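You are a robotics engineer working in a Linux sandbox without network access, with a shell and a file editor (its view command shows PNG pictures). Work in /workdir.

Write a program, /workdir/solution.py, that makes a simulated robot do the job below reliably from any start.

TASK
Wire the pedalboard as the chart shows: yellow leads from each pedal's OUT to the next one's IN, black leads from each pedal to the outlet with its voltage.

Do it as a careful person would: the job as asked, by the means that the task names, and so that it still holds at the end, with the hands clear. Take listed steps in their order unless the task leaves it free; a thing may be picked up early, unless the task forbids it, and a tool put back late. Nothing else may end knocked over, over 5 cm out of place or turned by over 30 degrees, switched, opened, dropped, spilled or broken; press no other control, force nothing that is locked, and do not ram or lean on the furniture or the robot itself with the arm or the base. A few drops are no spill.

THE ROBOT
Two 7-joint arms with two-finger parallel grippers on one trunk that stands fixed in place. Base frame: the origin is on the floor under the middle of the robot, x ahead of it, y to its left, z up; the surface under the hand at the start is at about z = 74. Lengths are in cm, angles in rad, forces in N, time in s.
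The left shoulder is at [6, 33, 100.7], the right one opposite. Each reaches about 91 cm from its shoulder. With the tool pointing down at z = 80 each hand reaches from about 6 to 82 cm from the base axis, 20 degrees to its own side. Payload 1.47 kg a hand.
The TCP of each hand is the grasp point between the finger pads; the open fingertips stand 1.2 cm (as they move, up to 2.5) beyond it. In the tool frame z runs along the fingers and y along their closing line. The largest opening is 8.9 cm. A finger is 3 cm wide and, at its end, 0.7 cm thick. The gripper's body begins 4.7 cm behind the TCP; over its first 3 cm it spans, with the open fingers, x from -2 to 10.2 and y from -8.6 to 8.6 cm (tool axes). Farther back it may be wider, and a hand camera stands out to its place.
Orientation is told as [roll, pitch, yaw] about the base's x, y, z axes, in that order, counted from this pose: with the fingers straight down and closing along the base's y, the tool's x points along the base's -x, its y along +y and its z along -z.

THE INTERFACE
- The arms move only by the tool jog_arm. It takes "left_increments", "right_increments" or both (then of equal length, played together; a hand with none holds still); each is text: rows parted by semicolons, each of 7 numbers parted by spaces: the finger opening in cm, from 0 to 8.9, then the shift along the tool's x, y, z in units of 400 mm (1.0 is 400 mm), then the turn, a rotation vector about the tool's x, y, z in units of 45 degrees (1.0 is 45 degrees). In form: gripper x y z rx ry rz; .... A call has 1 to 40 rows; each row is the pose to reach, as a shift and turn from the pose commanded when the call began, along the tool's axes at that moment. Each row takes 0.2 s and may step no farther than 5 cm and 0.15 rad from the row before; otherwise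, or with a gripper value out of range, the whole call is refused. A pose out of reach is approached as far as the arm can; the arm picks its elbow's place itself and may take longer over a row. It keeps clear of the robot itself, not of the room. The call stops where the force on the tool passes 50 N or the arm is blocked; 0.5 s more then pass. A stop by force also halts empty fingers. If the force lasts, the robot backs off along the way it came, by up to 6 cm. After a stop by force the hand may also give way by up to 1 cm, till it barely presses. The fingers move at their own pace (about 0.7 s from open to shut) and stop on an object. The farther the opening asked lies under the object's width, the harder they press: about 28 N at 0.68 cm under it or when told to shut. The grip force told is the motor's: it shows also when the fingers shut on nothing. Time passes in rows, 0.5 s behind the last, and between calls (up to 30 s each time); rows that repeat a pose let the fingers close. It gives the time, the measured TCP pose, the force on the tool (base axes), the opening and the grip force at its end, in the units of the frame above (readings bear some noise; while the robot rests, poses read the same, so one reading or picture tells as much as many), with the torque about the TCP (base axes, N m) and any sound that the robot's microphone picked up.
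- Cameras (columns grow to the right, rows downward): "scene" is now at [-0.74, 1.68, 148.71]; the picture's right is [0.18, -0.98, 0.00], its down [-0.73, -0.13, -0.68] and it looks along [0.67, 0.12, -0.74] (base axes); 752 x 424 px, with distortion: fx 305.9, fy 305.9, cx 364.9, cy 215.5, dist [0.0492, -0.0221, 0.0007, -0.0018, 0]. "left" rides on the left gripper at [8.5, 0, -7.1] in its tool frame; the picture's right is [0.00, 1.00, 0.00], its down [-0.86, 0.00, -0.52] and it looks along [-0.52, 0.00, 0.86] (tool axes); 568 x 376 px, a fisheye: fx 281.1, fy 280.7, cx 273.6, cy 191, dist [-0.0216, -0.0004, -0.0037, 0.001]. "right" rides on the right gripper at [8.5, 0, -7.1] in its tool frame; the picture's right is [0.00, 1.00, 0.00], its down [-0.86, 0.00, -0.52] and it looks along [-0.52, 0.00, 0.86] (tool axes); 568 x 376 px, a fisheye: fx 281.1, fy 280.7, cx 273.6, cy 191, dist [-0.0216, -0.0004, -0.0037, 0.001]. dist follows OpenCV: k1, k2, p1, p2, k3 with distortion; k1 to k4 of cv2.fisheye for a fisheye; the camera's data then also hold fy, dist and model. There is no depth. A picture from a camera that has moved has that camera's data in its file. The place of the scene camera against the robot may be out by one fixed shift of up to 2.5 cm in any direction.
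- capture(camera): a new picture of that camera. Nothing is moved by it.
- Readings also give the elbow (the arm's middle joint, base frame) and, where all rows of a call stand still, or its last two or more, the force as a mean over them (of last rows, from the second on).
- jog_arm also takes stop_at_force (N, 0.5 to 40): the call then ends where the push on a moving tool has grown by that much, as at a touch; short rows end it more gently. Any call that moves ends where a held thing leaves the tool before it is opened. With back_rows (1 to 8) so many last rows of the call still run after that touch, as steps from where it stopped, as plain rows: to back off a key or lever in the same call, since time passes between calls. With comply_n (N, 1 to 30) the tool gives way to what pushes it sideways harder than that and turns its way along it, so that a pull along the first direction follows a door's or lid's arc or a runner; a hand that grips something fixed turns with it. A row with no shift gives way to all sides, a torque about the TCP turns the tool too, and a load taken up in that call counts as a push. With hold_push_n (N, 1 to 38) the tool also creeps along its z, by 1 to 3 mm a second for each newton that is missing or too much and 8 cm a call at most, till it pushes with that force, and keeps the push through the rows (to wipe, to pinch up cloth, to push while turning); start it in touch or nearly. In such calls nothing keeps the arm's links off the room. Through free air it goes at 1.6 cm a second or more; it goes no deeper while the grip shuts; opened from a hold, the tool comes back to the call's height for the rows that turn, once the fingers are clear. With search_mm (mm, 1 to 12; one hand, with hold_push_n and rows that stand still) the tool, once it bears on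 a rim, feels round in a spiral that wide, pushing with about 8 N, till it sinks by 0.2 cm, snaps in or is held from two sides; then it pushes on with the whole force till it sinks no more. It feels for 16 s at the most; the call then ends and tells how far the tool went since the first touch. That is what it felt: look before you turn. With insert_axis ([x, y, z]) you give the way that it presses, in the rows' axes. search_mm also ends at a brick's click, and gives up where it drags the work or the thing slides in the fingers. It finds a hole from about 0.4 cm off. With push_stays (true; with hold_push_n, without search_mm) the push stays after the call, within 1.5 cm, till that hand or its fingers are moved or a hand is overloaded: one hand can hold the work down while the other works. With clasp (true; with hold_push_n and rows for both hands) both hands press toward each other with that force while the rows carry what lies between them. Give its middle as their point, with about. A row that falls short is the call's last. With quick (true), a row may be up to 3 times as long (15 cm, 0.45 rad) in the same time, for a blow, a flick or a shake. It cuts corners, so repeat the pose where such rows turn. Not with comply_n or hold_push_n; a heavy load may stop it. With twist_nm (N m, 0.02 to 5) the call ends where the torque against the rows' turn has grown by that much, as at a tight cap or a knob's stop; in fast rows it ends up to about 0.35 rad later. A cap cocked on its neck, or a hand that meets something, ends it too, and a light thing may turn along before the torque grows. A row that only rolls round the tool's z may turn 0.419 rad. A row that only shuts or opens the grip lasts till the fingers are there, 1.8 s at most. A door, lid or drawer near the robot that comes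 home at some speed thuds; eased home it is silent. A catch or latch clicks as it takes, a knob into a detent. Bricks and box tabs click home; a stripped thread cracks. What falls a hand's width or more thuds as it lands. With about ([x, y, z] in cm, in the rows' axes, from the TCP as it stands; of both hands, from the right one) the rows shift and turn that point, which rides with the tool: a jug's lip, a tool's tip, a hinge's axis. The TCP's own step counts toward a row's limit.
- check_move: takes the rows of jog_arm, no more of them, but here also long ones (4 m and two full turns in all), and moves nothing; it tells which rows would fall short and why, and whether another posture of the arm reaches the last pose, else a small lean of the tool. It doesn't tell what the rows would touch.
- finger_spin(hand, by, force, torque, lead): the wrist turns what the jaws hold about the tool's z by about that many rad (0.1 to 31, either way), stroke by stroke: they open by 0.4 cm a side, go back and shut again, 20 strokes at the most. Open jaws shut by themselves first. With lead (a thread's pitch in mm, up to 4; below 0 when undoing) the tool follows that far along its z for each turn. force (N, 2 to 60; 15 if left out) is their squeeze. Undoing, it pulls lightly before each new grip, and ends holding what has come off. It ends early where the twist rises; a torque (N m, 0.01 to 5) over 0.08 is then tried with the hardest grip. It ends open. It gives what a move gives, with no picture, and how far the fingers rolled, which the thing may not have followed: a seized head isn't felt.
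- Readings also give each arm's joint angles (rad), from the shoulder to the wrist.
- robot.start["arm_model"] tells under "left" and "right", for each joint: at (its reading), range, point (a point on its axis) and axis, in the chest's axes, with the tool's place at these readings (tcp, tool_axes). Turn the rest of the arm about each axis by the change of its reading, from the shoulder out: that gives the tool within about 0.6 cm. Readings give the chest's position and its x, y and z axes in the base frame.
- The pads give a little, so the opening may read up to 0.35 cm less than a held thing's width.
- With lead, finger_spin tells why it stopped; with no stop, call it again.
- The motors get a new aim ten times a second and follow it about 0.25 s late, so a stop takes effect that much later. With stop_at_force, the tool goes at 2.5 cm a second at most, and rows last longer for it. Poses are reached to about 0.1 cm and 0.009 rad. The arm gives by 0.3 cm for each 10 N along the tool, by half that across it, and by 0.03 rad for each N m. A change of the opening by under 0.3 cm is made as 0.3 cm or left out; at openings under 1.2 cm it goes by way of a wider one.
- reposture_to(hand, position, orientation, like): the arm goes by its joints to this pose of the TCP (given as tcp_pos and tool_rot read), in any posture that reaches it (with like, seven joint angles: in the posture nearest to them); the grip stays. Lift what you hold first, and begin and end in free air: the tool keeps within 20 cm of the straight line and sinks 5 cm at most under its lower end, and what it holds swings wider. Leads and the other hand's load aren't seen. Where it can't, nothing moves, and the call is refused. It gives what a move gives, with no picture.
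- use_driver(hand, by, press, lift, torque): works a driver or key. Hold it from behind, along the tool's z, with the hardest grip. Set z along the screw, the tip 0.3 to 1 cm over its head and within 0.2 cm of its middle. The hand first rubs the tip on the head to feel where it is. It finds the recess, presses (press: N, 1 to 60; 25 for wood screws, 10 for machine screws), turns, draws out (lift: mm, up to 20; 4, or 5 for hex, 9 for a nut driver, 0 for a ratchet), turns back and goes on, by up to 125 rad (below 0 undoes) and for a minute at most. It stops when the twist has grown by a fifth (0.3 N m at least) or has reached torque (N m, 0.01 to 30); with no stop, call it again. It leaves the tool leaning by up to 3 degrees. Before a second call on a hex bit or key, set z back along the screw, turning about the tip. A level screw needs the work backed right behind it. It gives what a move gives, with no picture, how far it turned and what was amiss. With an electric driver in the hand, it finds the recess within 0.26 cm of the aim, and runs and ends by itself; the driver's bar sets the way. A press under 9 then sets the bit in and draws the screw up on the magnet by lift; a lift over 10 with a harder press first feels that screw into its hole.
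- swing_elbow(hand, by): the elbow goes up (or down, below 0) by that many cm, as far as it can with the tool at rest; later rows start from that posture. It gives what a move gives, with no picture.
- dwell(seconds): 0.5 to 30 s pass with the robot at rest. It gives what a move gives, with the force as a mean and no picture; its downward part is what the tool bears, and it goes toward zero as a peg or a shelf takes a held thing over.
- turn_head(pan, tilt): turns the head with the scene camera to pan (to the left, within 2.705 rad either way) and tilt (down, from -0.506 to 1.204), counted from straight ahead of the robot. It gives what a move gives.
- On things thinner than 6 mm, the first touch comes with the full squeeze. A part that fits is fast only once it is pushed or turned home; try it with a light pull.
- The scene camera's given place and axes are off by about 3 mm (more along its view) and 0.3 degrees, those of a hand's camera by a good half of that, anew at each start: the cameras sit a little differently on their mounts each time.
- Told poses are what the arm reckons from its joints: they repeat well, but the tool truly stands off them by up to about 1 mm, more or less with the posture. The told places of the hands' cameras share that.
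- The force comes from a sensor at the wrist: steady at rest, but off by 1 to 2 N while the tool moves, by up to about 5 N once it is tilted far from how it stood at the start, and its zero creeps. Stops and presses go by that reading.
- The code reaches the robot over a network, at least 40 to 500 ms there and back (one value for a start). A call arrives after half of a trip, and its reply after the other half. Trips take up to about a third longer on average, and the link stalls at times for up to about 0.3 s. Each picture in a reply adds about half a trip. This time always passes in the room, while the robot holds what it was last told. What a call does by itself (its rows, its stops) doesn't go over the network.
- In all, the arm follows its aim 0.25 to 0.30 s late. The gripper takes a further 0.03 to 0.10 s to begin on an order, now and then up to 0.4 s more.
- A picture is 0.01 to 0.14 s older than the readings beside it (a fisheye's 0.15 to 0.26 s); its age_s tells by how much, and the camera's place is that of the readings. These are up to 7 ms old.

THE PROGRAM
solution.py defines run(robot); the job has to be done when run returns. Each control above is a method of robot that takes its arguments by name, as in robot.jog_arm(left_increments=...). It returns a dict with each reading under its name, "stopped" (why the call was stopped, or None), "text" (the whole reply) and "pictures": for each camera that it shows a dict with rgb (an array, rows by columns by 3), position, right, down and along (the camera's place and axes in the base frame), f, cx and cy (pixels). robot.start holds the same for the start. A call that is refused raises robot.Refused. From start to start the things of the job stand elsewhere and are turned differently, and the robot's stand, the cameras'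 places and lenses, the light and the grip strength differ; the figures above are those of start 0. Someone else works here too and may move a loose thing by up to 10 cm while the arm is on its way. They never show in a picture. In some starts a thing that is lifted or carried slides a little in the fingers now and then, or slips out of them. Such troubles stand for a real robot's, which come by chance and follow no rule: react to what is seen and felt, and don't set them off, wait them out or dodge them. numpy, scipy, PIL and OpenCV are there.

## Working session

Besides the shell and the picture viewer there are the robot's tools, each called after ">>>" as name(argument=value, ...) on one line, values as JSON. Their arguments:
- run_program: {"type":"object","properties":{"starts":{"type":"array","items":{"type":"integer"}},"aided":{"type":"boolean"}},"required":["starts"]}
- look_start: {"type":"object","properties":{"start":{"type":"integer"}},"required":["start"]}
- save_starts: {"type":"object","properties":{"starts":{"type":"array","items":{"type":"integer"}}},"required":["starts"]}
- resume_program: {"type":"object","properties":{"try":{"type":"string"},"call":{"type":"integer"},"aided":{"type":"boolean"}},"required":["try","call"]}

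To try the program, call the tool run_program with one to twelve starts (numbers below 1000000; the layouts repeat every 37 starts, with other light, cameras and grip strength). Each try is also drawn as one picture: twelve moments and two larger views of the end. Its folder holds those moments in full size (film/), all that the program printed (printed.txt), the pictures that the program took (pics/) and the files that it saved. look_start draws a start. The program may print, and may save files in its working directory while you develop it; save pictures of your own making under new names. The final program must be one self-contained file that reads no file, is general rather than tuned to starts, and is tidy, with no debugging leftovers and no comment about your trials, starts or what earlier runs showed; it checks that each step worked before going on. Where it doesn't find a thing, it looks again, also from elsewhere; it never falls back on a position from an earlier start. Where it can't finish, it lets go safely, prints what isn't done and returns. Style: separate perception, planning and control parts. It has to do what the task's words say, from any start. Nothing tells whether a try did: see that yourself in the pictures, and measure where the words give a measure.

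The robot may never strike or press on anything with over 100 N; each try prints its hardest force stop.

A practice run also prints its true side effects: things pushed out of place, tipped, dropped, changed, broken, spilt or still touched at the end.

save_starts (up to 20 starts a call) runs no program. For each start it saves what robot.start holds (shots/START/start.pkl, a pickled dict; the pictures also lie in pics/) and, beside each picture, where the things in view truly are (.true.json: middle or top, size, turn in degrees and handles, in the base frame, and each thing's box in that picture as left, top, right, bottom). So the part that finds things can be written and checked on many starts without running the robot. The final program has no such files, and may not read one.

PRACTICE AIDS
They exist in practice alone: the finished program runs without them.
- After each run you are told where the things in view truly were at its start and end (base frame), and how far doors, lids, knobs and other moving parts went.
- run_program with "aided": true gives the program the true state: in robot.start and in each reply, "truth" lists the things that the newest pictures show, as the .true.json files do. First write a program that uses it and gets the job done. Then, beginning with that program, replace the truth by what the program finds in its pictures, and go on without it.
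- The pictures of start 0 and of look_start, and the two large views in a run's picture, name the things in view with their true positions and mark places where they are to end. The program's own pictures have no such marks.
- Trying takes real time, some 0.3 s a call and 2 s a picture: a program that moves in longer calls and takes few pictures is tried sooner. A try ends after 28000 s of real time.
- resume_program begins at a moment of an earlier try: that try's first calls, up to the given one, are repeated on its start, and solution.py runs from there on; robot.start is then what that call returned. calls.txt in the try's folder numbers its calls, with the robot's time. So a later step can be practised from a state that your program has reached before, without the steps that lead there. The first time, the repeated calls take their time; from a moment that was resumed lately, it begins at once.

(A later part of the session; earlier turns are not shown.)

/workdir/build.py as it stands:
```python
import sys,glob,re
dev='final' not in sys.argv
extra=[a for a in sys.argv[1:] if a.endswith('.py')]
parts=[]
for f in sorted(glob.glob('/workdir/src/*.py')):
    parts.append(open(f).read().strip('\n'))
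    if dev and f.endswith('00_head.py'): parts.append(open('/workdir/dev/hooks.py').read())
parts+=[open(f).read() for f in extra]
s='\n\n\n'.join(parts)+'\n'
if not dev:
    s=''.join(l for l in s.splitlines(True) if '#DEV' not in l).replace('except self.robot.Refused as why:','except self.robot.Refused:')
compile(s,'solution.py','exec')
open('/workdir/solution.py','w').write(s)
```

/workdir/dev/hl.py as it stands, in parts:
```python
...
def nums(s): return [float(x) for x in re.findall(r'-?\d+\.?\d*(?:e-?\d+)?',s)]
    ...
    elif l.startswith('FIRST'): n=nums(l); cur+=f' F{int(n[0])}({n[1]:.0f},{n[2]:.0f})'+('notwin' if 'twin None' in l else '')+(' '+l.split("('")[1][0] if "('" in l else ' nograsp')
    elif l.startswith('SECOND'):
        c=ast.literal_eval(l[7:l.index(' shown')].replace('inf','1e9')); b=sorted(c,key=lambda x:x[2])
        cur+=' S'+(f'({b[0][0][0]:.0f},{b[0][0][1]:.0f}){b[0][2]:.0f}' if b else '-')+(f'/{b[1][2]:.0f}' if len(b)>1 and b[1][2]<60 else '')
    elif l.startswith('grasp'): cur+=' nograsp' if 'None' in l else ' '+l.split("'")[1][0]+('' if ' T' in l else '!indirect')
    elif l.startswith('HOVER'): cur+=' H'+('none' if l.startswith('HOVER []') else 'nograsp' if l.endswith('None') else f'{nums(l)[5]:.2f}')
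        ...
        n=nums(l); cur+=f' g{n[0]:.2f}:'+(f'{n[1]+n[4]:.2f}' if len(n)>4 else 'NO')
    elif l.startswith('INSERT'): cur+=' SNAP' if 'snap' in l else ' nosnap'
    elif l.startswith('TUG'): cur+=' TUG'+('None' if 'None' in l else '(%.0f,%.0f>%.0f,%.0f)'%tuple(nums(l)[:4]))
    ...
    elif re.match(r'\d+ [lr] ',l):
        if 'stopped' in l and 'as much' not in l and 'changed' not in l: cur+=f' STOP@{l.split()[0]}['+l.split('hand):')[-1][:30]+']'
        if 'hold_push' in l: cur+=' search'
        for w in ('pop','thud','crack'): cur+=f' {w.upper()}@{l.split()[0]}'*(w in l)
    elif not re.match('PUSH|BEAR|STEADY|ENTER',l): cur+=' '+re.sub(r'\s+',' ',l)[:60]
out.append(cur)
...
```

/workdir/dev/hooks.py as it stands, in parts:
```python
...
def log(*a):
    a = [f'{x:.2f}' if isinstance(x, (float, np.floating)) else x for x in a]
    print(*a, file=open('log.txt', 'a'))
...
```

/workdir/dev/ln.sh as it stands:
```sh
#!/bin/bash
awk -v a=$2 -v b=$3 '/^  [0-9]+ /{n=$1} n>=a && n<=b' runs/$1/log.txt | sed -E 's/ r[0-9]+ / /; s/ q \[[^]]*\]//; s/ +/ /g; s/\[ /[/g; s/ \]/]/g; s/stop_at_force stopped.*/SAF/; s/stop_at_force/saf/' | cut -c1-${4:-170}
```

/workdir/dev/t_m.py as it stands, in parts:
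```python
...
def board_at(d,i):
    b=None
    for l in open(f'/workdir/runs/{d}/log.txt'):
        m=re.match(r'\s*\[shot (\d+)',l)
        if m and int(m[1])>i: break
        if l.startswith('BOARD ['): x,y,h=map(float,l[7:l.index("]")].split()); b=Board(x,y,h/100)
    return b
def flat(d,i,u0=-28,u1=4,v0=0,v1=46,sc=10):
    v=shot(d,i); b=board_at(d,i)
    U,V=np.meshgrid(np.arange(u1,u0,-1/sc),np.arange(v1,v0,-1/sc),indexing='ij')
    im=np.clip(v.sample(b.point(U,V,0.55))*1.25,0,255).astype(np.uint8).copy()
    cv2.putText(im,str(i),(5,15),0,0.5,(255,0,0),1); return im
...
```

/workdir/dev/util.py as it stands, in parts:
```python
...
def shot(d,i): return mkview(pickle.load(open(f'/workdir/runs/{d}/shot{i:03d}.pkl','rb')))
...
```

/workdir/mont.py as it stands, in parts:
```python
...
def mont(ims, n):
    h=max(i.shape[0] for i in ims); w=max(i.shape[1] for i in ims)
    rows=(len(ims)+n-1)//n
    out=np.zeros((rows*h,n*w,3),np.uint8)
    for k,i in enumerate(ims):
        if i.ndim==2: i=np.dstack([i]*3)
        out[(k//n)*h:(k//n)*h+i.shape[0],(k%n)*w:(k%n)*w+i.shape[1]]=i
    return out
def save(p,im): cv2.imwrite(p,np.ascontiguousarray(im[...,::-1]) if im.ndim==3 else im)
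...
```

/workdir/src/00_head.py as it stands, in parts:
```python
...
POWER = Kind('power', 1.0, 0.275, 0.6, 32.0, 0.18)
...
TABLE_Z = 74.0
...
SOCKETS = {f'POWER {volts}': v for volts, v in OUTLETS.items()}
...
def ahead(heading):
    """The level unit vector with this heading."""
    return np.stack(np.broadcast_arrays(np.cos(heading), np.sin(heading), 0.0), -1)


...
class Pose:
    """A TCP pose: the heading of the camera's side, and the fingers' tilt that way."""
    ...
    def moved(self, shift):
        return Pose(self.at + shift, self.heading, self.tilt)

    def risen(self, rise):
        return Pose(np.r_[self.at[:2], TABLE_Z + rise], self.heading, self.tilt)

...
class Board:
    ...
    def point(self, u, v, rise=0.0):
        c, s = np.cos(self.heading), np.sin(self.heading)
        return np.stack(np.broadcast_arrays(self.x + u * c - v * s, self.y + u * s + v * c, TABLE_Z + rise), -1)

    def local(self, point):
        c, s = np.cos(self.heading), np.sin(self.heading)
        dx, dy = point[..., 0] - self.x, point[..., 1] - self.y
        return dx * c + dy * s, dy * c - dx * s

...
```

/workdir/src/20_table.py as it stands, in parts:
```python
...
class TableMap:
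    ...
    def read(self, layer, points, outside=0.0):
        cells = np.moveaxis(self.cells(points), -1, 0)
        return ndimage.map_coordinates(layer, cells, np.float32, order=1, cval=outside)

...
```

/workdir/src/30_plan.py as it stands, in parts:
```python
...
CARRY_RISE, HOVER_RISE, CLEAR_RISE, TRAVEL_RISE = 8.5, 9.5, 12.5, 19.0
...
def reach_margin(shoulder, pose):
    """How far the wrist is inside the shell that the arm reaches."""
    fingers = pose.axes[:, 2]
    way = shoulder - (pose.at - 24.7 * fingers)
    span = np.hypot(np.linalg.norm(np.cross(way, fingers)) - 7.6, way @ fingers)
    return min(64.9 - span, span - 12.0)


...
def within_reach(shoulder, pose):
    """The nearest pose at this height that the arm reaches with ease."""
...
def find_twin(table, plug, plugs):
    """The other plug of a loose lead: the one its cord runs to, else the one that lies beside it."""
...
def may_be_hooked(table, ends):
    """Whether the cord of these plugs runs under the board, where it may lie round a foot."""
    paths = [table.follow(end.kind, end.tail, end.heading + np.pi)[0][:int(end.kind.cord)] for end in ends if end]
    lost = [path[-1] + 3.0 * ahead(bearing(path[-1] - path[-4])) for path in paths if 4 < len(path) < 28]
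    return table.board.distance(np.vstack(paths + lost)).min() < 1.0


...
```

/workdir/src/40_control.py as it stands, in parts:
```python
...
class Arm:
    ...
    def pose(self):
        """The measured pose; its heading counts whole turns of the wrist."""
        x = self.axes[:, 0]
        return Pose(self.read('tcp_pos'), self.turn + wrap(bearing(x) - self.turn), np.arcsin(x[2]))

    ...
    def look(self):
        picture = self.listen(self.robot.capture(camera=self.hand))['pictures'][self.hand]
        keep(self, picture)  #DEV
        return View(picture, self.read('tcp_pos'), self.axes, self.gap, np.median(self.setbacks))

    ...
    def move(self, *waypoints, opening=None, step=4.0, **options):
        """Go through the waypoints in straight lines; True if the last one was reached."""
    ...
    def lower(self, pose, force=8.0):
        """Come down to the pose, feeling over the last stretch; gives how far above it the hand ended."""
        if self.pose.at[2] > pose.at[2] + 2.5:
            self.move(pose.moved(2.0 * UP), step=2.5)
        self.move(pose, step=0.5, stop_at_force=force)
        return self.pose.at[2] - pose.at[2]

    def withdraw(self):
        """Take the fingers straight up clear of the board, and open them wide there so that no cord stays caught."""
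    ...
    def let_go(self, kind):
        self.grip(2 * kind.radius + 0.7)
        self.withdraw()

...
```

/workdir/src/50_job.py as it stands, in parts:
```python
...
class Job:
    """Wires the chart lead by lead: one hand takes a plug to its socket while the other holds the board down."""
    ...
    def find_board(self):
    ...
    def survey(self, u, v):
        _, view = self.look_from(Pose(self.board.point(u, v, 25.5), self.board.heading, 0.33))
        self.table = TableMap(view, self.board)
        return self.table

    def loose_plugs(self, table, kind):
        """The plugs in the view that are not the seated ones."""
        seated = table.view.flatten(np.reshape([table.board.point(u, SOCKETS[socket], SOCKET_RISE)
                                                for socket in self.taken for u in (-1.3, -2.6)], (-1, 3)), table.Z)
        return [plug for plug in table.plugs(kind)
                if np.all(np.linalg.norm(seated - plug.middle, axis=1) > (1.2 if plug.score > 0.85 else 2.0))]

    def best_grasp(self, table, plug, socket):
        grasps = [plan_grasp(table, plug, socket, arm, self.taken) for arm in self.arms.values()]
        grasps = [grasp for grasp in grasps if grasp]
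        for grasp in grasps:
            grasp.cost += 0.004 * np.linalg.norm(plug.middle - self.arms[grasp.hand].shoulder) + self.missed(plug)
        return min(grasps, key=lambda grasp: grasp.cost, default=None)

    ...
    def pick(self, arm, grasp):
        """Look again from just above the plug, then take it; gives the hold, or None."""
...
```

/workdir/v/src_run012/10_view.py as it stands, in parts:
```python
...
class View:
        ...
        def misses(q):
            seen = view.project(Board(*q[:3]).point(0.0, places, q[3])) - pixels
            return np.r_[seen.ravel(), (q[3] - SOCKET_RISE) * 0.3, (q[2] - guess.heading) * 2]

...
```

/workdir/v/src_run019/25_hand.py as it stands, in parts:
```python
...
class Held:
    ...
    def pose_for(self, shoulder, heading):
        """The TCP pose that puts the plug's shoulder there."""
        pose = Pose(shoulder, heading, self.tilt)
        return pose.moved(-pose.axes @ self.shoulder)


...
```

```bash
cd /workdir; cp -r src v/src_run022; python - <<'E'
s=open('dev/hl.py').read()
a=s.index("    elif l.startswith('SECOND'):"); b=s.index("    elif l.startswith('grasp')")
s=s[:a]+'''    elif l.startswith('MATE?'):
        n=nums(l); last=f'({n[0]:.0f},{n[1]:.0f}){min(n[4],99):.0f}/{n[5]:.0f}'; continue
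    elif l.startswith('SECOND'): cur+=' S-'; last='elim' if 'True' in l else 'none'
'''+s[b:]
s=s.replace("cur+=' nograsp' if 'None' in l else ' '+","cur+=' '+last; cur+=' nograsp' if 'None' in l else ' '+")
s=s.replace("if 'stopped' in l and 'as much' not in l and 'changed' not in l:","if 'stopped' in l and ('blocked' in l or 'left the' in l or 'passed' in l):")
s=s.replace("' nosnap'","' nosnap'").replace("'PUSH|BEAR|STEADY|ENTER'","'PUSH|BEAR|STEADY|ENTER|SHIFT \\\\['")
open('dev/hl.py','w').write(s)
E
for s in 0 26 7 24; do echo "#### $s"; cat runs/022_start$s/printed.txt | head -5; python dev/hl.py 022_start$s | cut -c1-220 | head -50; done
```

```text
#### 0
 #0c3
== FUZZ OUT, PHASER IN
 a0 #2c9 F6(-16,16) l H0.00 g1.39:2.31 g1.39:2.30 SNAP
 a1 #6c41 (-16,26)2/25 l H0.00 g1.39:2.37 g1.39:2.34 SNAP
== PHASER OUT, DELAY IN
 a0 #10c72 F4(-16,-1) l H0.00 g1.39:2.28 g1.39:2.21 SNAP
 a1 #14c104 (-18,2)2/25 l H0.00 g1.39:2.26 g1.39:2.20 SNAP
== DELAY OUT, REVERB IN
 a0 #18c139 F2(-10,-20) r H0.00 g1.39:2.24 g1.39:2.22 SNAP
 a1 #22c171 S- S- S- S- none nograsp TUG(-8,-19>-18,-25)
 a2 #27c191 (-11,-27)2/25 r H0.00 g1.39:2.06 g1.39:2.07 SNAP
== FUZZ 9V, POWER 9V
 a0 #31c226 F4(-17,37) l H0.00 g1.19:2.16 g1.19:2.15 SNAP
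 a1 #35c257 S- S- S- S- none nograsp TUGNone
 a2 #39c265 S- S- S- S- none nograsp TUG(-17,29>-16,12)
 a3 #44c284 S- S- S- S- elim nograsp TUG(-18,13>-17,31)
 a4 #49c303 S- S- (-15,28)12/25 l Hnone
 a5 #53c314 S- S- (-15,28)12/25 l Hnone
 a6 #57c326 ANEW FUZZ 9V True POP@336 g1.19:2.48 hooked g1.19:2.39 SNAP
 a7 #60c368 S- S- S- S- none nograsp TUG(-8,23>-15,23)
 a8 #65c386 (-13,19)7/21 l Hnone
 a9 #67c393 (-13,19)7/21 l TUG(-13,10>-22,28) SHIFT None
 a10 #69c400 (-13,19)7/23 l TUG(-9,14>-15,18) SHIFT None
 a11 #71c407 (-13,19)7/24 l TUG(-15,14>-22,33) SHIFT None
 a12 #73c415 ANEW FUZZ 9V True POP@425 g1.16:2.38 hooked g1.19:2.27 SNAP
 a13 #76c455 S- S- S- S- none nograsp TUG(-26,23>-19,8)
== PHASER 18V, POWER 18V
 a0 #81c474 F2(-11,22) l H0.01 g1.19:2.37 g1.19:2.39 SNAP
 a1 #85c506 S- (-9,20)3/25 l Hnone
 a2 #88c515 S- (-9,20)3/25 l TUG(-17,11>-19,18)
 a3 #91c529 (-9,24)2/13 l H0.12
 a4 #93c536 (-9,24)2/13 l H0.11 g1.19:2.57 g1.19:2.54 SNAP
== REVERB 24V, POWER 24V
 a0 #97c569 F6(-1,-42) r H0.03 g1.19:2.49 g1.19:2.52 SNAP
 a1 #101c600 S- S- (-5,-35)6/22 nograsp TUG(-8,-19>-13,-20)
 a2 #105c618 S- (-4,-36)12/25 r H0.00 g1.19:2.20 g1.19:2.29 SNAP
== DELAY 12V, POWER 12V
 a0 #110c656 F2(-13,-21) r H0.04 g1.19:2.26 g1.19:2.38 SNAP
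 a1 #116c693 (-11,-22)6/25 l H0.00 g1.19:2.25 g1.19:2.21 nosnap search nosnap nosnap SNAP
== FUZZ 9V, POWER 9V
 a0 #125c772 (-25,10)7/25 l H0.00 g1.19:2.28 g1.19:2.25 SNAP
#### 26
 #0c3
== FUZZ OUT, PHASER IN
 a0 #2c9 F6(-16,17) l H0.00 g1.41:2.10 g1.41:2.13 SNAP
 a1 #6c45 (-16,26)2/25 l H0.00 g1.36:2.29 g1.41:2.28 SNAP
== PHASER OUT, DELAY IN
 a0 #10c76 F4(-17,1) l H0.00 g1.41:2.18 g1.41:2.20 SNAP
 a1 #14c112 (-18,2)2/19 l H0.00 g1.41:2.28 g1.41:2.31 SNAP
== DELAY OUT, REVERB IN
 a0 #18c146 F2(-15,-15) r H0.00 g1.41:2.27 g1.41:2.11 SNAP
 a1 #22c177 (-14,-8)2/25 r H0.00 g1.41:2.31 g1.41:2.20 SNAP
== FUZZ 9V, POWER 9V
 a0 #26c210 F4(-17,40) l H0.00 g1.20:1.88 g1.20:1.84 SNAP
 a1 #30c242 S- S- S- (-18,34)12/25 l H0.00 g1.20:2.07 g1.20:2.04 SNAP
== PHASER 18V, POWER 18V
 a0 #37c279 F2(-8,28) l H0.34
 a1 #39c286 F2(-8,28) l H0.34
 a2 #41c295 F2(-8,28) l TUG(-6,25>-7,30)
 a3 #43c307 F2(-9,31)notwin l H0.00 g1.15:1.89 hooked SETDOWN [-19. 31.]
 a4 #48c331 F1(-19,31)notwin l H0.00 g1.20:2.16 g1.20:2.23 SNAP
 a5 #52c363 S- S- S- S- none nograsp TUGNone
 a6 #56c371 S- S- S- S- none nograsp TUGNone
 a7 #60c379 S- S- S- S- none nograsp TUG(-6,3>-15,12)
 a8 #65c399 S- S- S- S- none nograsp TUG(-9,7>-13,15)
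 a9 #70c414 S- S- S- S- none nograsp TUG(-9,7>-13,9)
 a10 #75c433 ANEW PHASER 18V True POP@443 g1.20:2.36 hooked SETDOWN [-18.75 10.1 ]
 a11 #79c465 F2(-20,11)notwin l H0.00 g1.20:2.14 g1.15:2.09 SNAP
 a12 #83c497 (-14,11)12/25 l H0.00 g1.20:1.93 g1.20:1.96 SNAP
== REVERB 24V, POWER 24V
 a0 #87c529 F4(-13,-35) r H0.00 g1.20:1.92 g1.20:1.79 SNAP
 a1 #91c562 S- (-24,-40)4/25 r H0.00 g1.20:2.21 g1.20:2.04 nosnap search SNAP
== DELAY 12V, POWER 12V
 a0 #96c600 F2(-10,-22) r H0.05 g1.20:2.25 hooked g1.20:2.01 SNAP
 a1 #100c635 (-2,-26)12/25 nograsp TUG(-9,-23>-17,-21)
 a2 #102c647 (-12,-27)10/25 r H0.00 g1.20:2.25 g1.15:2.15 SNAP
#### 7
 #0c3
== FUZZ OUT, PHASER IN
 a0 #2c9 F6(-19,27) l H0.00 g1.40:2.27 g1.40:2.24 SNAP
 a1 #6c41 (-19,26)2/25 l H0.00 g1.40:2.24 g1.40:2.25 SNAP
== PHASER OUT, DELAY IN
 a0 #10c72 F4(-8,-9) l H0.00 g1.40:2.32 g1.40:2.22 SNAP
 a1 #14c106 (-6,1)2/25 l H0.00 g1.40:2.14 g1.36:2.12 SNAP
== DELAY OUT, REVERB IN
 a0 #18c138 F3(-15,-21) r H0.01 g1.40:2.18 g1.40:2.09 SNAP
 a1 #22c173 (-17,-8)2/25 r H0.00 g1.40:2.29 g1.40:2.19 SNAP
== FUZZ 9V, POWER 9V
 a0 #26c205 F4(-20,41) l H0.00 g1.20:2.08 g1.20:1.98 nosnap search SNAP
 a1 #30c245 (-22,35)6/19 l H0.00 g1.20:2.08 g1.20:2.09 SNAP
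== PHASER 18V, POWER 18V
 a0 #34c277 F2(-10,21) l H0.00 g1.20:2.10 hooked g1.20:2.05 SNAP
 a1 #38c310 (-17,9)6/25 l H0.00 g1.20:2.32 g1.20:2.21 nosnap NOBOARD nosnap NOBOARD SNAP
== REVERB 24V, POWER 24V
 a0 #46c370 F3(-11,-34) r H0.00 g1.20:2.16 g1.20:2.04 SNAP
 a1 #50c402 S- S- S- S- elim r!indirect H0.31
 a2 #55c417 S- S- S- S- elim r TUG(-7,-22>-15,-22)
 a3 #60c437 S- S- S- S- elim l H0.12
 a4 #65c454 S- S- S- S- none nograsp TUG(-25,-25>-18,-9)
 a5 #70c475 (-28,-8)1/14 l H0.01 g1.20:2.27 g1.20:2.20 SNAP
== DELAY 12V, POWER 12V
 a0 #74c507 F2(-11,-23) r H0.01 g1.20:2.08 hooked SETDOWN [-19. -23.]
 a1 #79c531 F1(-22,-22)notwin r H0.00 g1.20:2.03 g1.20:1.95 SNAP
 a2 #83c563 S- S- S- S- none nograsp TUG(-12,-17>-20,6)
 a3 #88c585 S- S- (-3,-25)10/21 nograsp TUG(-8,-25>-22,-3)
 a4 #92c603 (-14,-7)11/25 l H0.07 g1.20:2.49 g1.20:2.52 SNAP
#### 24
Traceback (most recent call last):
== FUZZ OUT, PHASER IN
 a0 #2c9 F6(-11,17) l H0.00 g1.40:2.24 g1.40:2.13 SNAP
 a1 #6c43 (-8,26)2/25 l H0.00 g1.36:2.61 g1.36:2.54 SNAP
== PHASER OUT, DELAY IN
 a0 #10c75 F5(-14,-4) l H0.00 g1.40:2.11 g1.40:1.94 SNAP
 a1 #14c110 (-14,3)2/25 l H0.00 g1.40:2.32 g1.40:2.24 SNAP
== DELAY OUT, REVERB IN
 a0 #18c142 F2(-12,-23) r H0.00 g1.40:2.23 g1.40:2.15 SNAP
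 a1 #22c175 (-4,-22)2/25 nograsp TUG(-9,-18>-13,-27)
 a2 #24c187 (-7,-24)2/25 r H0.03 g1.40:2.09 g1.40:2.10 SNAP
== FUZZ 9V, POWER 9V
 a0 #28c220 F4(-9,42) l H0.00 g1.20:1.99 g1.20:2.00 SNAP
 a1 #32c251 S- S- S- S- elim nograsp TUGNone
 a2 #36c259 S- S- S- S- elim nograsp TUGNone
 a3 #40c267 S- S- S- S- elim nograsp TUGNone
 a4 #44c275 S- S- S- S- none nograsp TUG(-11,34>-20,26)
 a5 #49c293 S- S- S- S- elim l H0.00 g1.20:2.02 g1.20:1.94 SNAP
== PHASER 18V, POWER 18V
 a0 #56c329 F2(-6,26) nograsp TUGNone
 a1 #57c331 F3(-6,26) nograsp TUGNone
 a2 #58c333 F3(-6,26) nograsp TUGNone
 a3 #59c335 F3(-6,26) nograsp TUGNone
 a4 #60c337 F3(-6,26) nograsp TUGNone
 a5 #61c339 F3(-6,26) nograsp TUGNone
 a6 #62c341 F3(-6,26) nograsp TUGNone
 a7 #63c343 F3(-6,26) nograsp TUGNone
 a8 #64c345 F3(-6,26) nograsp TUGNone
 a9 #65c347 F3(-6,26) nograsp TUGNone
 a10 #66c349 F3(-6,26) nograsp TUGNone
 a11 #67c351 F3(-6,26) nograsp TUGNone
 a12 #68c353 F3(-6,26) nograsp TUGNone
 a13 #69c355 F3(-6,26) nograsp TUGNone
== REVERB 24V, POWER 24V
 a0 #70c358 F4(4,-42) r H0.00 g1.20:2.13 g1.16:2.10 SNAP
 a1 #74c391 S- S- S- S- elim r H0.00 g1.20:2.10 g1.20:2.11 SNAP
== DELAY 12V, POWER 12V
 a0 #81c433 F3(-5,-34) r H0.16
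 a1 #83c440 F2(-5,-34) r H0.20
 a2 #85c449 F3(-5,-34) r TUGNone H0.05 g1.20:2.61 hooked g1.20:2.57 SNAP
 a3 #89c483 S- S- S- S- none nograsp TUG(-22,-12>-20,-16)
 a4 #94c505 S- S- S- S- none nograsp TUG(-21,-14>-14,-22)
 a5 #99c525 S- S- S- S- none nograsp TUG(-21,-20>-20,-6)
 a6 #104c545 S- S- S- S- none nograsp TUG(-21,-8>-17,-19)
 a7 #109c567 S- S- S- S- none nograsp TUG(-18,-14>-18,-11)
 a8 #114c589 ANEW DELAY 12V False
 a9 #115c595 S- S- S- S- none nograsp TUG(-19,-10>-14,-4)
 a10 #120c617 S- S- S- S- none nograsp TUG(-15,-9>-13,-18)
 a11 #125c639 S- S- S- S- none nograsp TUG(-23,-16>-21,-17)
 a12 #130c659 S- S- S- S- none nograsp TUG(-18,-14>-18,-11)
```

View /workdir/runs/022_start7/film.png

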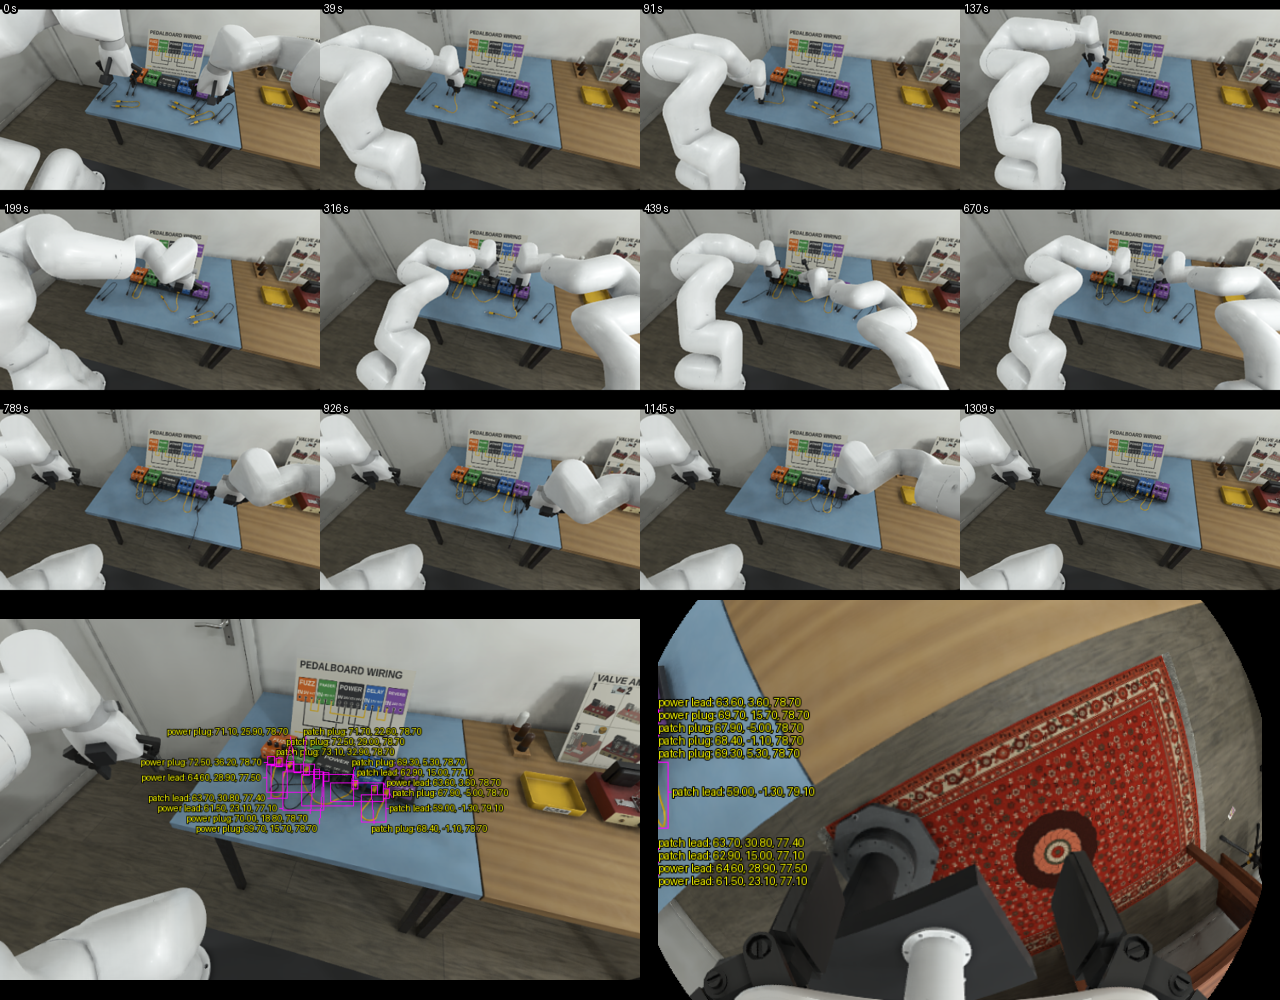

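```bash
cd /workdir; cat > dev/t_mm.py <<'E'
from dev.t_m import *
# specs run:shot[:side]
ims=[]
for spec in sys.argv[1:]:
    if not spec[0].isdigit() or ':' in spec: d,spec=spec.split(':'); d=d if '_' in d else d.replace('s','_start')
    i=int(spec); v=shot(d,i); b=board_at(d,i); cv=b.local(v.position)[1]
    v0,v1=(-4,50) if cv>0 else (-50,4)
    ims.append(flat(d,i,u0=-32,u1=6,v0=v0,v1=v1,sc=6.4))
save('v/a.png',mont(ims,4))
E
python -m dev.t_mm 022s0:31 35 36 44 49 60 65 76 81 85 101 105
```

```text
(no output)
```

View /workdir/v/a.png

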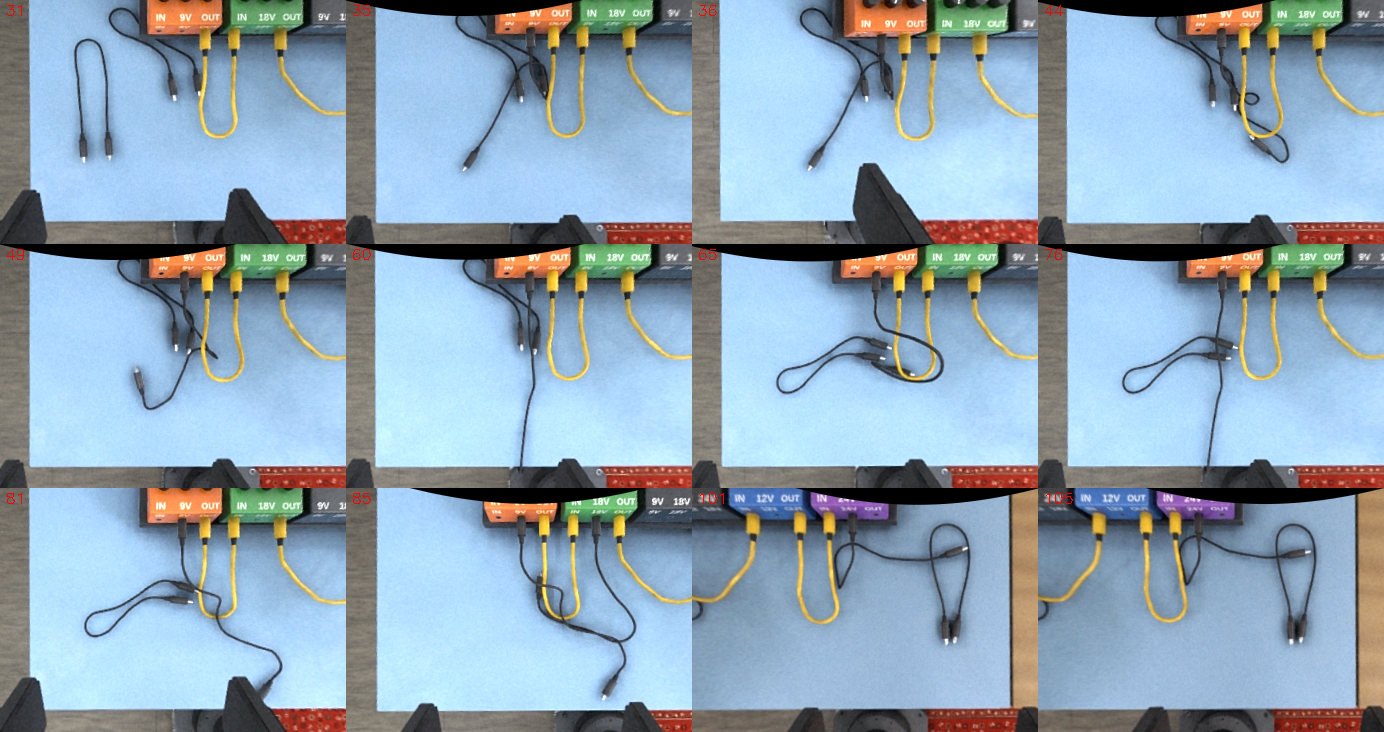

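```bash
cd /workdir; dev/ln.sh 022_start0 255 264 170 | grep -v "travel\|jog"; dev/ln.sh 022_start0 301 312 170 | grep -v "travel"; python -m dev.t_s 022_start0 52 66 87 68
```

```text
LINK ('FUZZ 9V', 'POWER 9V') attempt 1 empty ['POWER 9V']
 [shot 35 call 257]
 MATE? [-18.8 30.6] 2.57 score 1.00 cost 7.24 rival 14.23 False
 MATE? [-7.71 23.] -2.96 score 0.89 cost 28.74 rival 9.65 True
 MATE? [-6.62 18.99] -3.11 score 0.70 cost 49.24 rival 14.07 True
 MATE? [-4.01 19.99] -1.65 score 0.50 cost 45.12 rival 25.00 False
SECOND shown 32.00 expected 2 [(24.0, False)]
 [shot 36 call 259]
 MATE? [-18.68 30.67] 2.58 score 1.00 cost 18.65 rival 12.27 False
 MATE? [-7.55 23.08] -2.97 score 0.91 cost 12.03 rival 8.21 True
 MATE? [-8.26 18.98] -2.70 score 0.68 cost 14.22 rival 8.66 False
SECOND shown 35.50 expected 2 [(24.0, False), (22.2, False)]
 [shot 37 call 261]
 MATE? [-18.77 30.65] 2.52 score 0.98 cost 6.17 rival 12.40 False
 MATE? [-7.4 23.02] -2.99 score 0.87 cost 21.35 rival 10.86 True
 MATE? [-6.73 19.] -3.13 score 0.93 cost 24.37 rival 10.36 True
SECOND shown 35.50 expected 2 [(24.0, False), (22.2, False), (22.2, False)]
 [shot 38 call 263]
 MATE? [-18.77 30.79] 2.56 score 0.99 cost 15.20 rival 10.65 False
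 MATE? [-7.69 23.18] -2.96 score 0.94 cost 31.41 rival 13.70 True
 MATE? [-7.24 19.42] -3.08 score 0.77 cost 20.26 rival 14.81 True
SECOND shown 22.00 expected 2 [(24.0, False), (22.2, False), (22.2, False), (29.0, False)]
 grasp None
TUG None
LINK ('FUZZ 9V', 'POWER 9V') attempt 2 empty ['POWER 9V']
 [shot 39 call 265]
 MATE? [-18.77 30.64] 2.57 score 0.99 cost 6.45 rival 9.39 False
 MATE? [-7.64 23.03] -2.97 score 0.93 cost 27.88 rival 25.00 True
 MATE? [-6.64 19.03] -3.12 score 0.70 cost 51.10 rival 14.26 True
SECOND shown 31.50 expected 2 [(24.2, False)]
 301 l jog4 t517 [53.97 44.72 93.06] err [0.07 0.02 0.06] h-2.27/-2.27 tilt-0.004 F [0.2 -0.2 0.7] gap 8.87 
LINK ('FUZZ 9V', 'POWER 9V') attempt 4 empty ['POWER 9V']
 [shot 49 call 303]
 MATE? [-8.25 22.69] -3.08 score 0.93 cost 47.48 rival 25.00 True
 MATE? [-8.7 20.27] 3.02 score 0.73 cost 59.89 rival 25.00 False
SECOND shown 28.00 expected 2 [(26.0, False)]
 [shot 50 call 305]
 MATE? [-8.19 22.68] -3.06 score 0.95 cost 17.21 rival 8.31 True
 MATE? [-8.61 20.26] 2.99 score 0.94 cost 34.45 rival 8.02 False
SECOND shown 34.00 expected 2 [(26.0, False), (23.0, False)]
 [shot 51 call 307]
 MATE? [-7.92 22.63] 3.12 score 0.96 cost 48.55 rival 25.00 True
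 MATE? [-15.09 28.33] 0.26 score 0.99 cost 12.33 rival 25.00 False
 grasp ('left', np.float64(0.0), np.True_, np.float64(0.22718531869177386))
 309 l jog3 t531 [54.62 41.26 83.52] err [-0.04 0.02 0.02] h0.26/0.26 tilt0.096 F [-0.1 -0.8 0.7] gap 2.81 
 [shot 52 call 310]
HOVER [] []
 311 l jog1 t533 [54.64 41.27 86.41] err [0.02 0.01 -0.09] h0.26/0.26 tilt0.098 F [0.1 -0.3 1.] gap 2.75 
 312 l jog4 t535 [54.66 41.23 92.99] err [0.04 -0.03 -0.01] h0.26/0.26 tilt0.096 F [-0.1 -0.6 0.4] gap 8.84 
LINK ('FUZZ 9V', 'POWER 9V') attempt 5 empty ['POWER 9V']
```

View /workdir/v/a.png

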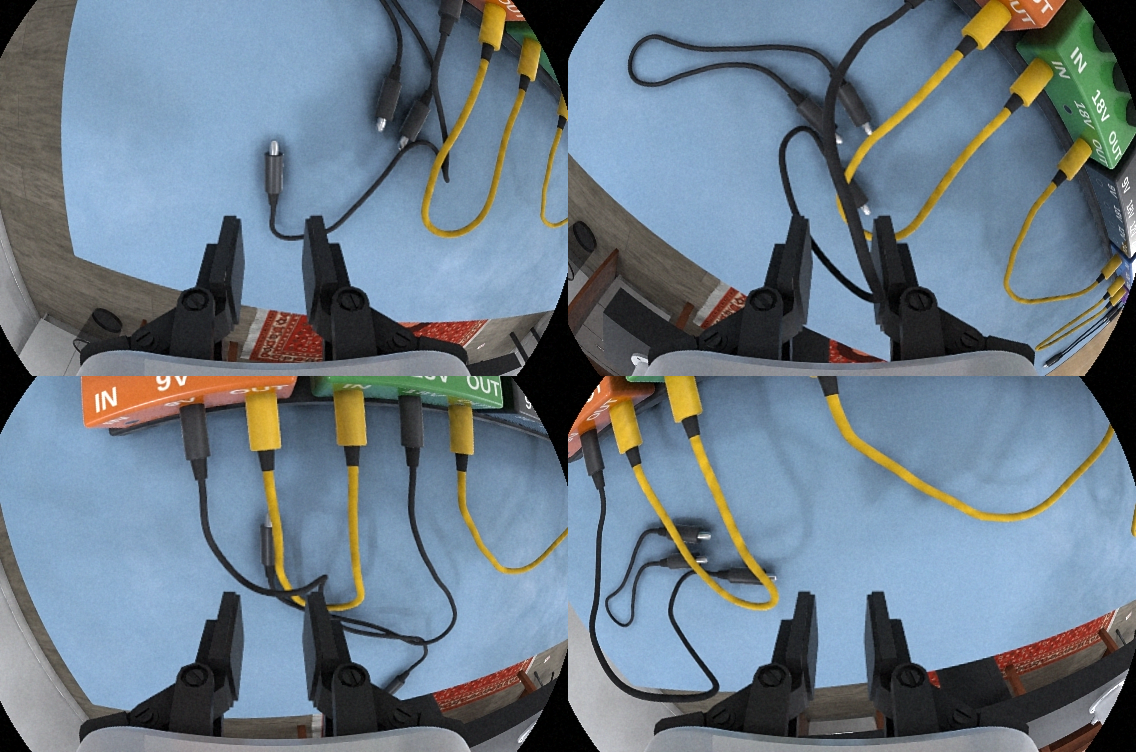

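```bash
cd /workdir; python -m dev.t_mm 022s26:26 30 37 43 48 52 79 83 022s7:46 50 74 79 83 022s24:28 32 49 56 70 74 81 89; for r in "26 305 331" "26 443 462" "7 505 530"; do set -- $r; dev/ln.sh 022_start$1 $2 $3 150 | grep -A4 "CARRY"; done
```

```text
CARRY hooked True
 315 l jog40 t544 [39.97 43.76 94.9] err [-0.01 -0. -0.03] h2.59/2.59 tilt0.100 F [0.3 0. -0.7] gap 1.20 saf 
 316 l jog40 t549 [35.52 43.69 102.99] err [2.12 -0.09 1.97] h2.59/2.59 tilt0.105 F [2.8 -0.8 -4.9] gap 1.20 SAF
SETDOWN [-19. 31.]
 317 l jog40 t558 [35.37 43.82 85.15] err [0.04 0.07 0.15] h2.05/2.05 tilt0.102 F [-0.1 0.1 -0.5] gap 1.20 saf 
CARRY hooked True
 449 l jog40 t763 [39.54 24.91 97.63] err [-0.05 -0.02 0.01] h0.00/0.00 tilt0.099 F [0.5 -0.6 -0.3] gap 1.20 saf 
 450 l jog40 t767 [35.59 24.95 103.27] err [2.47 0.01 4.74] h0.00/0.00 tilt0.103 F [0.4 -1. -0.5] gap 1.20 SAF
SETDOWN [-18.75 10.1]
 451 l jog40 t776 [34.72 23.76 84.97] err [0.03 -0.02 -0.03] h0.00/0.00 tilt0.100 F [0. -0.5 -0.3] gap 1.20 saf 
CARRY hooked True
 515 r jog40 t1044 [53.92 -7.01 95.37] err [0.09 0.04 0.05] h3.15/3.15 tilt0.101 F [0.3 -0.5 -0.7] gap 1.20 saf 
 516 r jog40 t1049 [50.14 -6.73 103.15] err [1.78 -0.25 3.14] h3.14/3.15 tilt0.100 F [3. -1.4 -5.2] gap 1.20 SAF
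SETDOWN [-19. -23.]
 517 r jog40 t1058 [49.98 -6.63 85.13] err [-0.05 0.16 0.13] h2.74/2.74 tilt0.102 F [-0.6 -0.6 -0.4] gap 1.20 saf 
```

View /workdir/v/a.png

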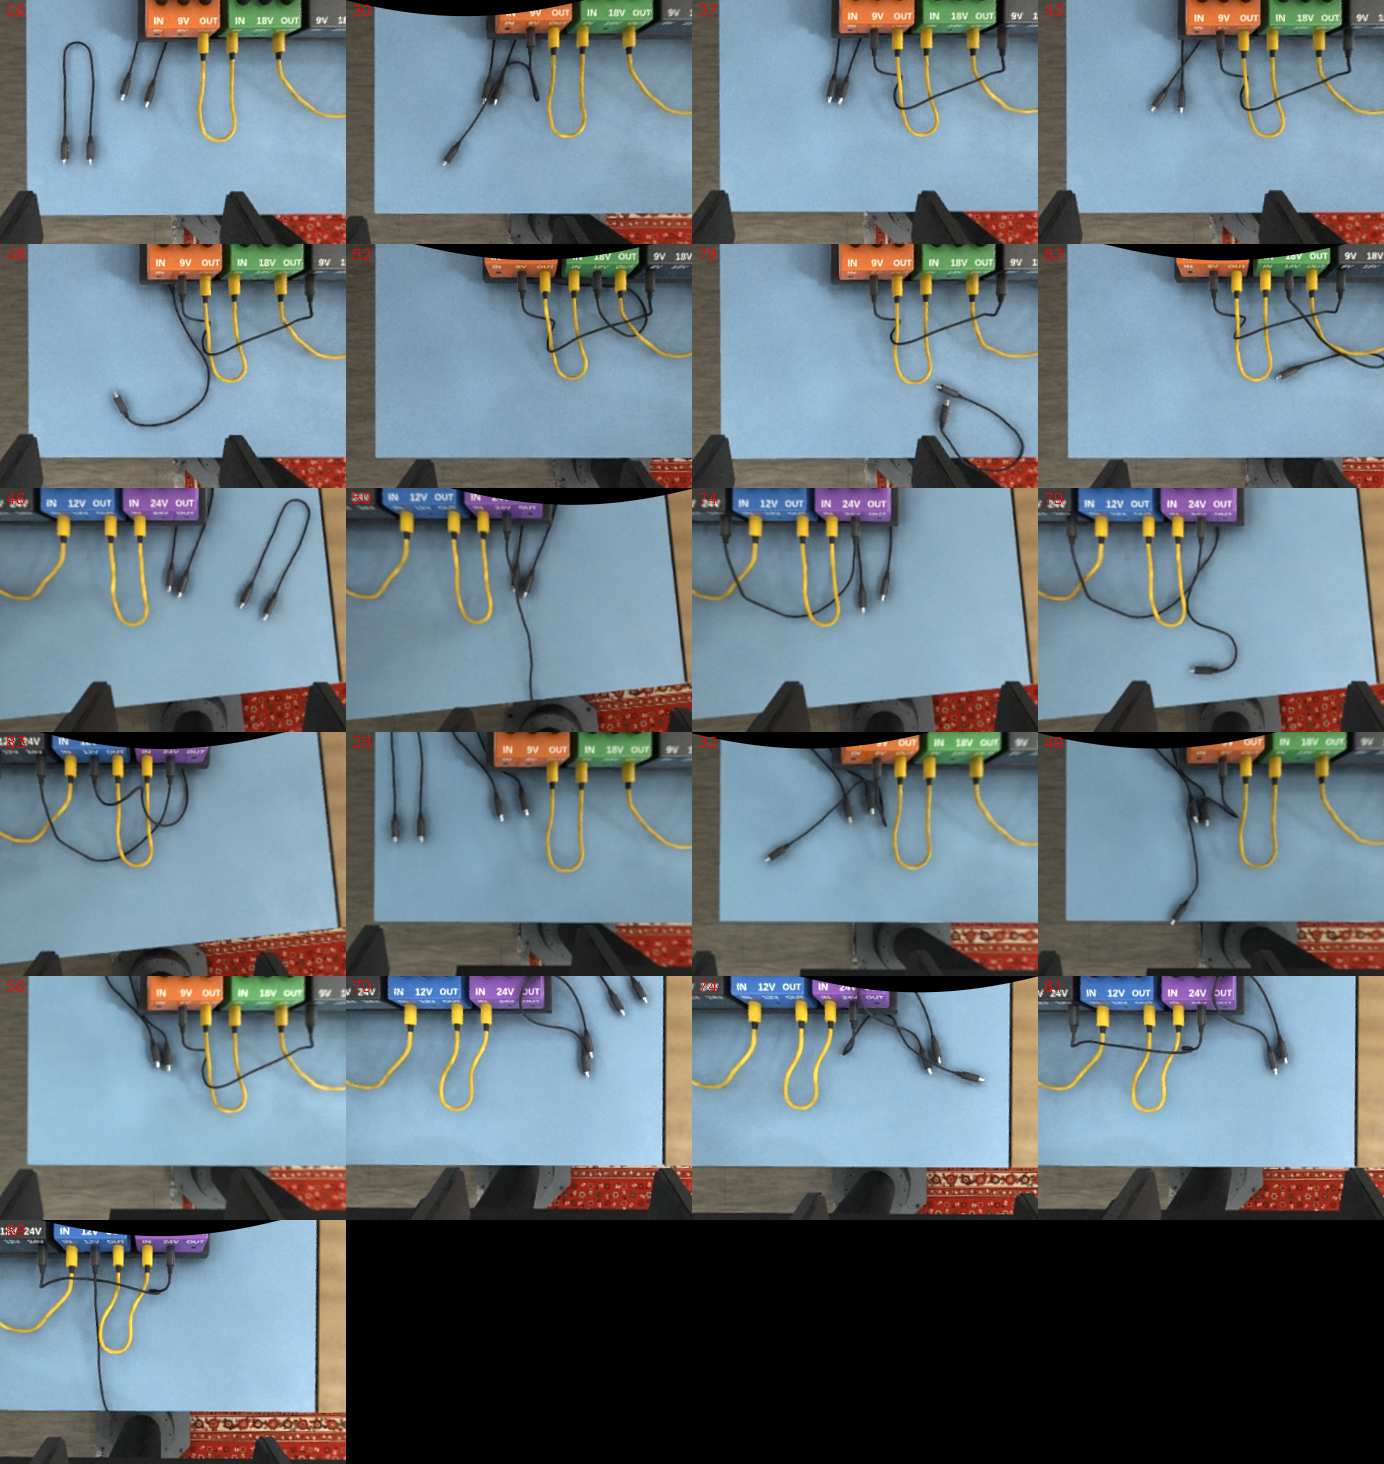

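```bash
cd /workdir; cat > dev/e13.py <<'E'
def run(robot):
    J=Job(robot); J.find_board(); b=J.board
    def tell(tag,arm):
        r=robot.capture(camera='scene'); _CALLS[0]+=1
        p=dict(r['pictures']['scene']); cv2.imwrite(f'scene_{tag}.png',np.asarray(p['rgb'])[...,::-1])
        pl=[(np.array(b.local(np.array(t['centre'])))-np.array(b.local(arm.pose.at))).round(1).tolist()+[round(t['centre'][2]-TABLE_Z,1)] for t in r.get('truth',[]) if t['name']=='power plug']
        log('TRUTH',tag,'tcp',np.array(b.local(arm.pose.at)),arm.pose.at[2]-TABLE_Z,pl)
    for side in (1,-1):
        table=J.survey(-16,29*side); plugs=[p for p in J.loose_plugs(table,POWER) if p.score>0.65]
        sock='FUZZ 9V' if side>0 else 'REVERB 24V'
        opts=[(0.1*abs(b.local(p.middle)[1])+g.cost,p,g) for p in plugs for g in [J.best_grasp(table,p,sock)] if g]
        _,plug,g=min(opts,key=lambda o:o[0]); arm=J.arms[g.hand]; twin=find_twin(table,plug,plugs)
        J.misses.append(plug)
        log('PLUG',np.array(b.local(plug.middle)),plug.heading,twin and np.sign((twin.middle - plug.middle) @ ahead(plug.heading + np.pi / 2)),may_be_hooked(table,(plug,twin)))
        held=J.pick(arm,g)
        if not held: arm.withdraw(); continue
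        start=arm.pose; u,v=b.local(start.at); goal=SOCKETS[sock]
        up=start.risen(10.0); out=up.moved(-max(u+16,0)*ahead(b.heading))
        for swing in np.arange(0,1.2,0.1):
            far=Pose(b.point(0,v)+35*ahead(b.heading+np.pi+side*swing),b.heading,start.tilt).risen(15)
            if reach_margin(arm.shoulder,far)>4 and np.hypot(*far.at[:2])>28: break
        log('HAUL',swing,far.at,arm.move(up,out,far,step=0.5,stop_at_force=8.0)); tell(f'{side}far',arm); arm.look()
        high=within_reach(arm.shoulder,Pose(b.point(-20,v,40),b.heading,0.6))
        log('LIFT',arm.move(high,step=0.5,stop_at_force=8.0)); tell(f'{side}high',arm)
        over=within_reach(arm.shoulder,Pose(b.point(-13,goal-20*side,40),b.heading,0.6))
        log('OVER',arm.move(over,over,over,step=1.5)); tell(f'{side}over',arm); arm.look()
        before=held.pose_for(b.point(-3.6,goal,CARRY_RISE),b.heading)
        touch=Pose(b.point(-13,goal-19*side,31),b.heading,0.6)
        log('LAY',arm.move(touch,held.pose_for(b.point(-10,goal,CARRY_RISE+2),b.heading),before,step=1.0)); tell(f'{side}laid',arm)
        arm.lower(held.pose_for(b.point(-5,goal,0.7),b.heading),5.0); arm.let_go(POWER)
        J.survey(-20,goal-8*side)
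E
python build.py dev/e13.py
```

```text
(no output)
```

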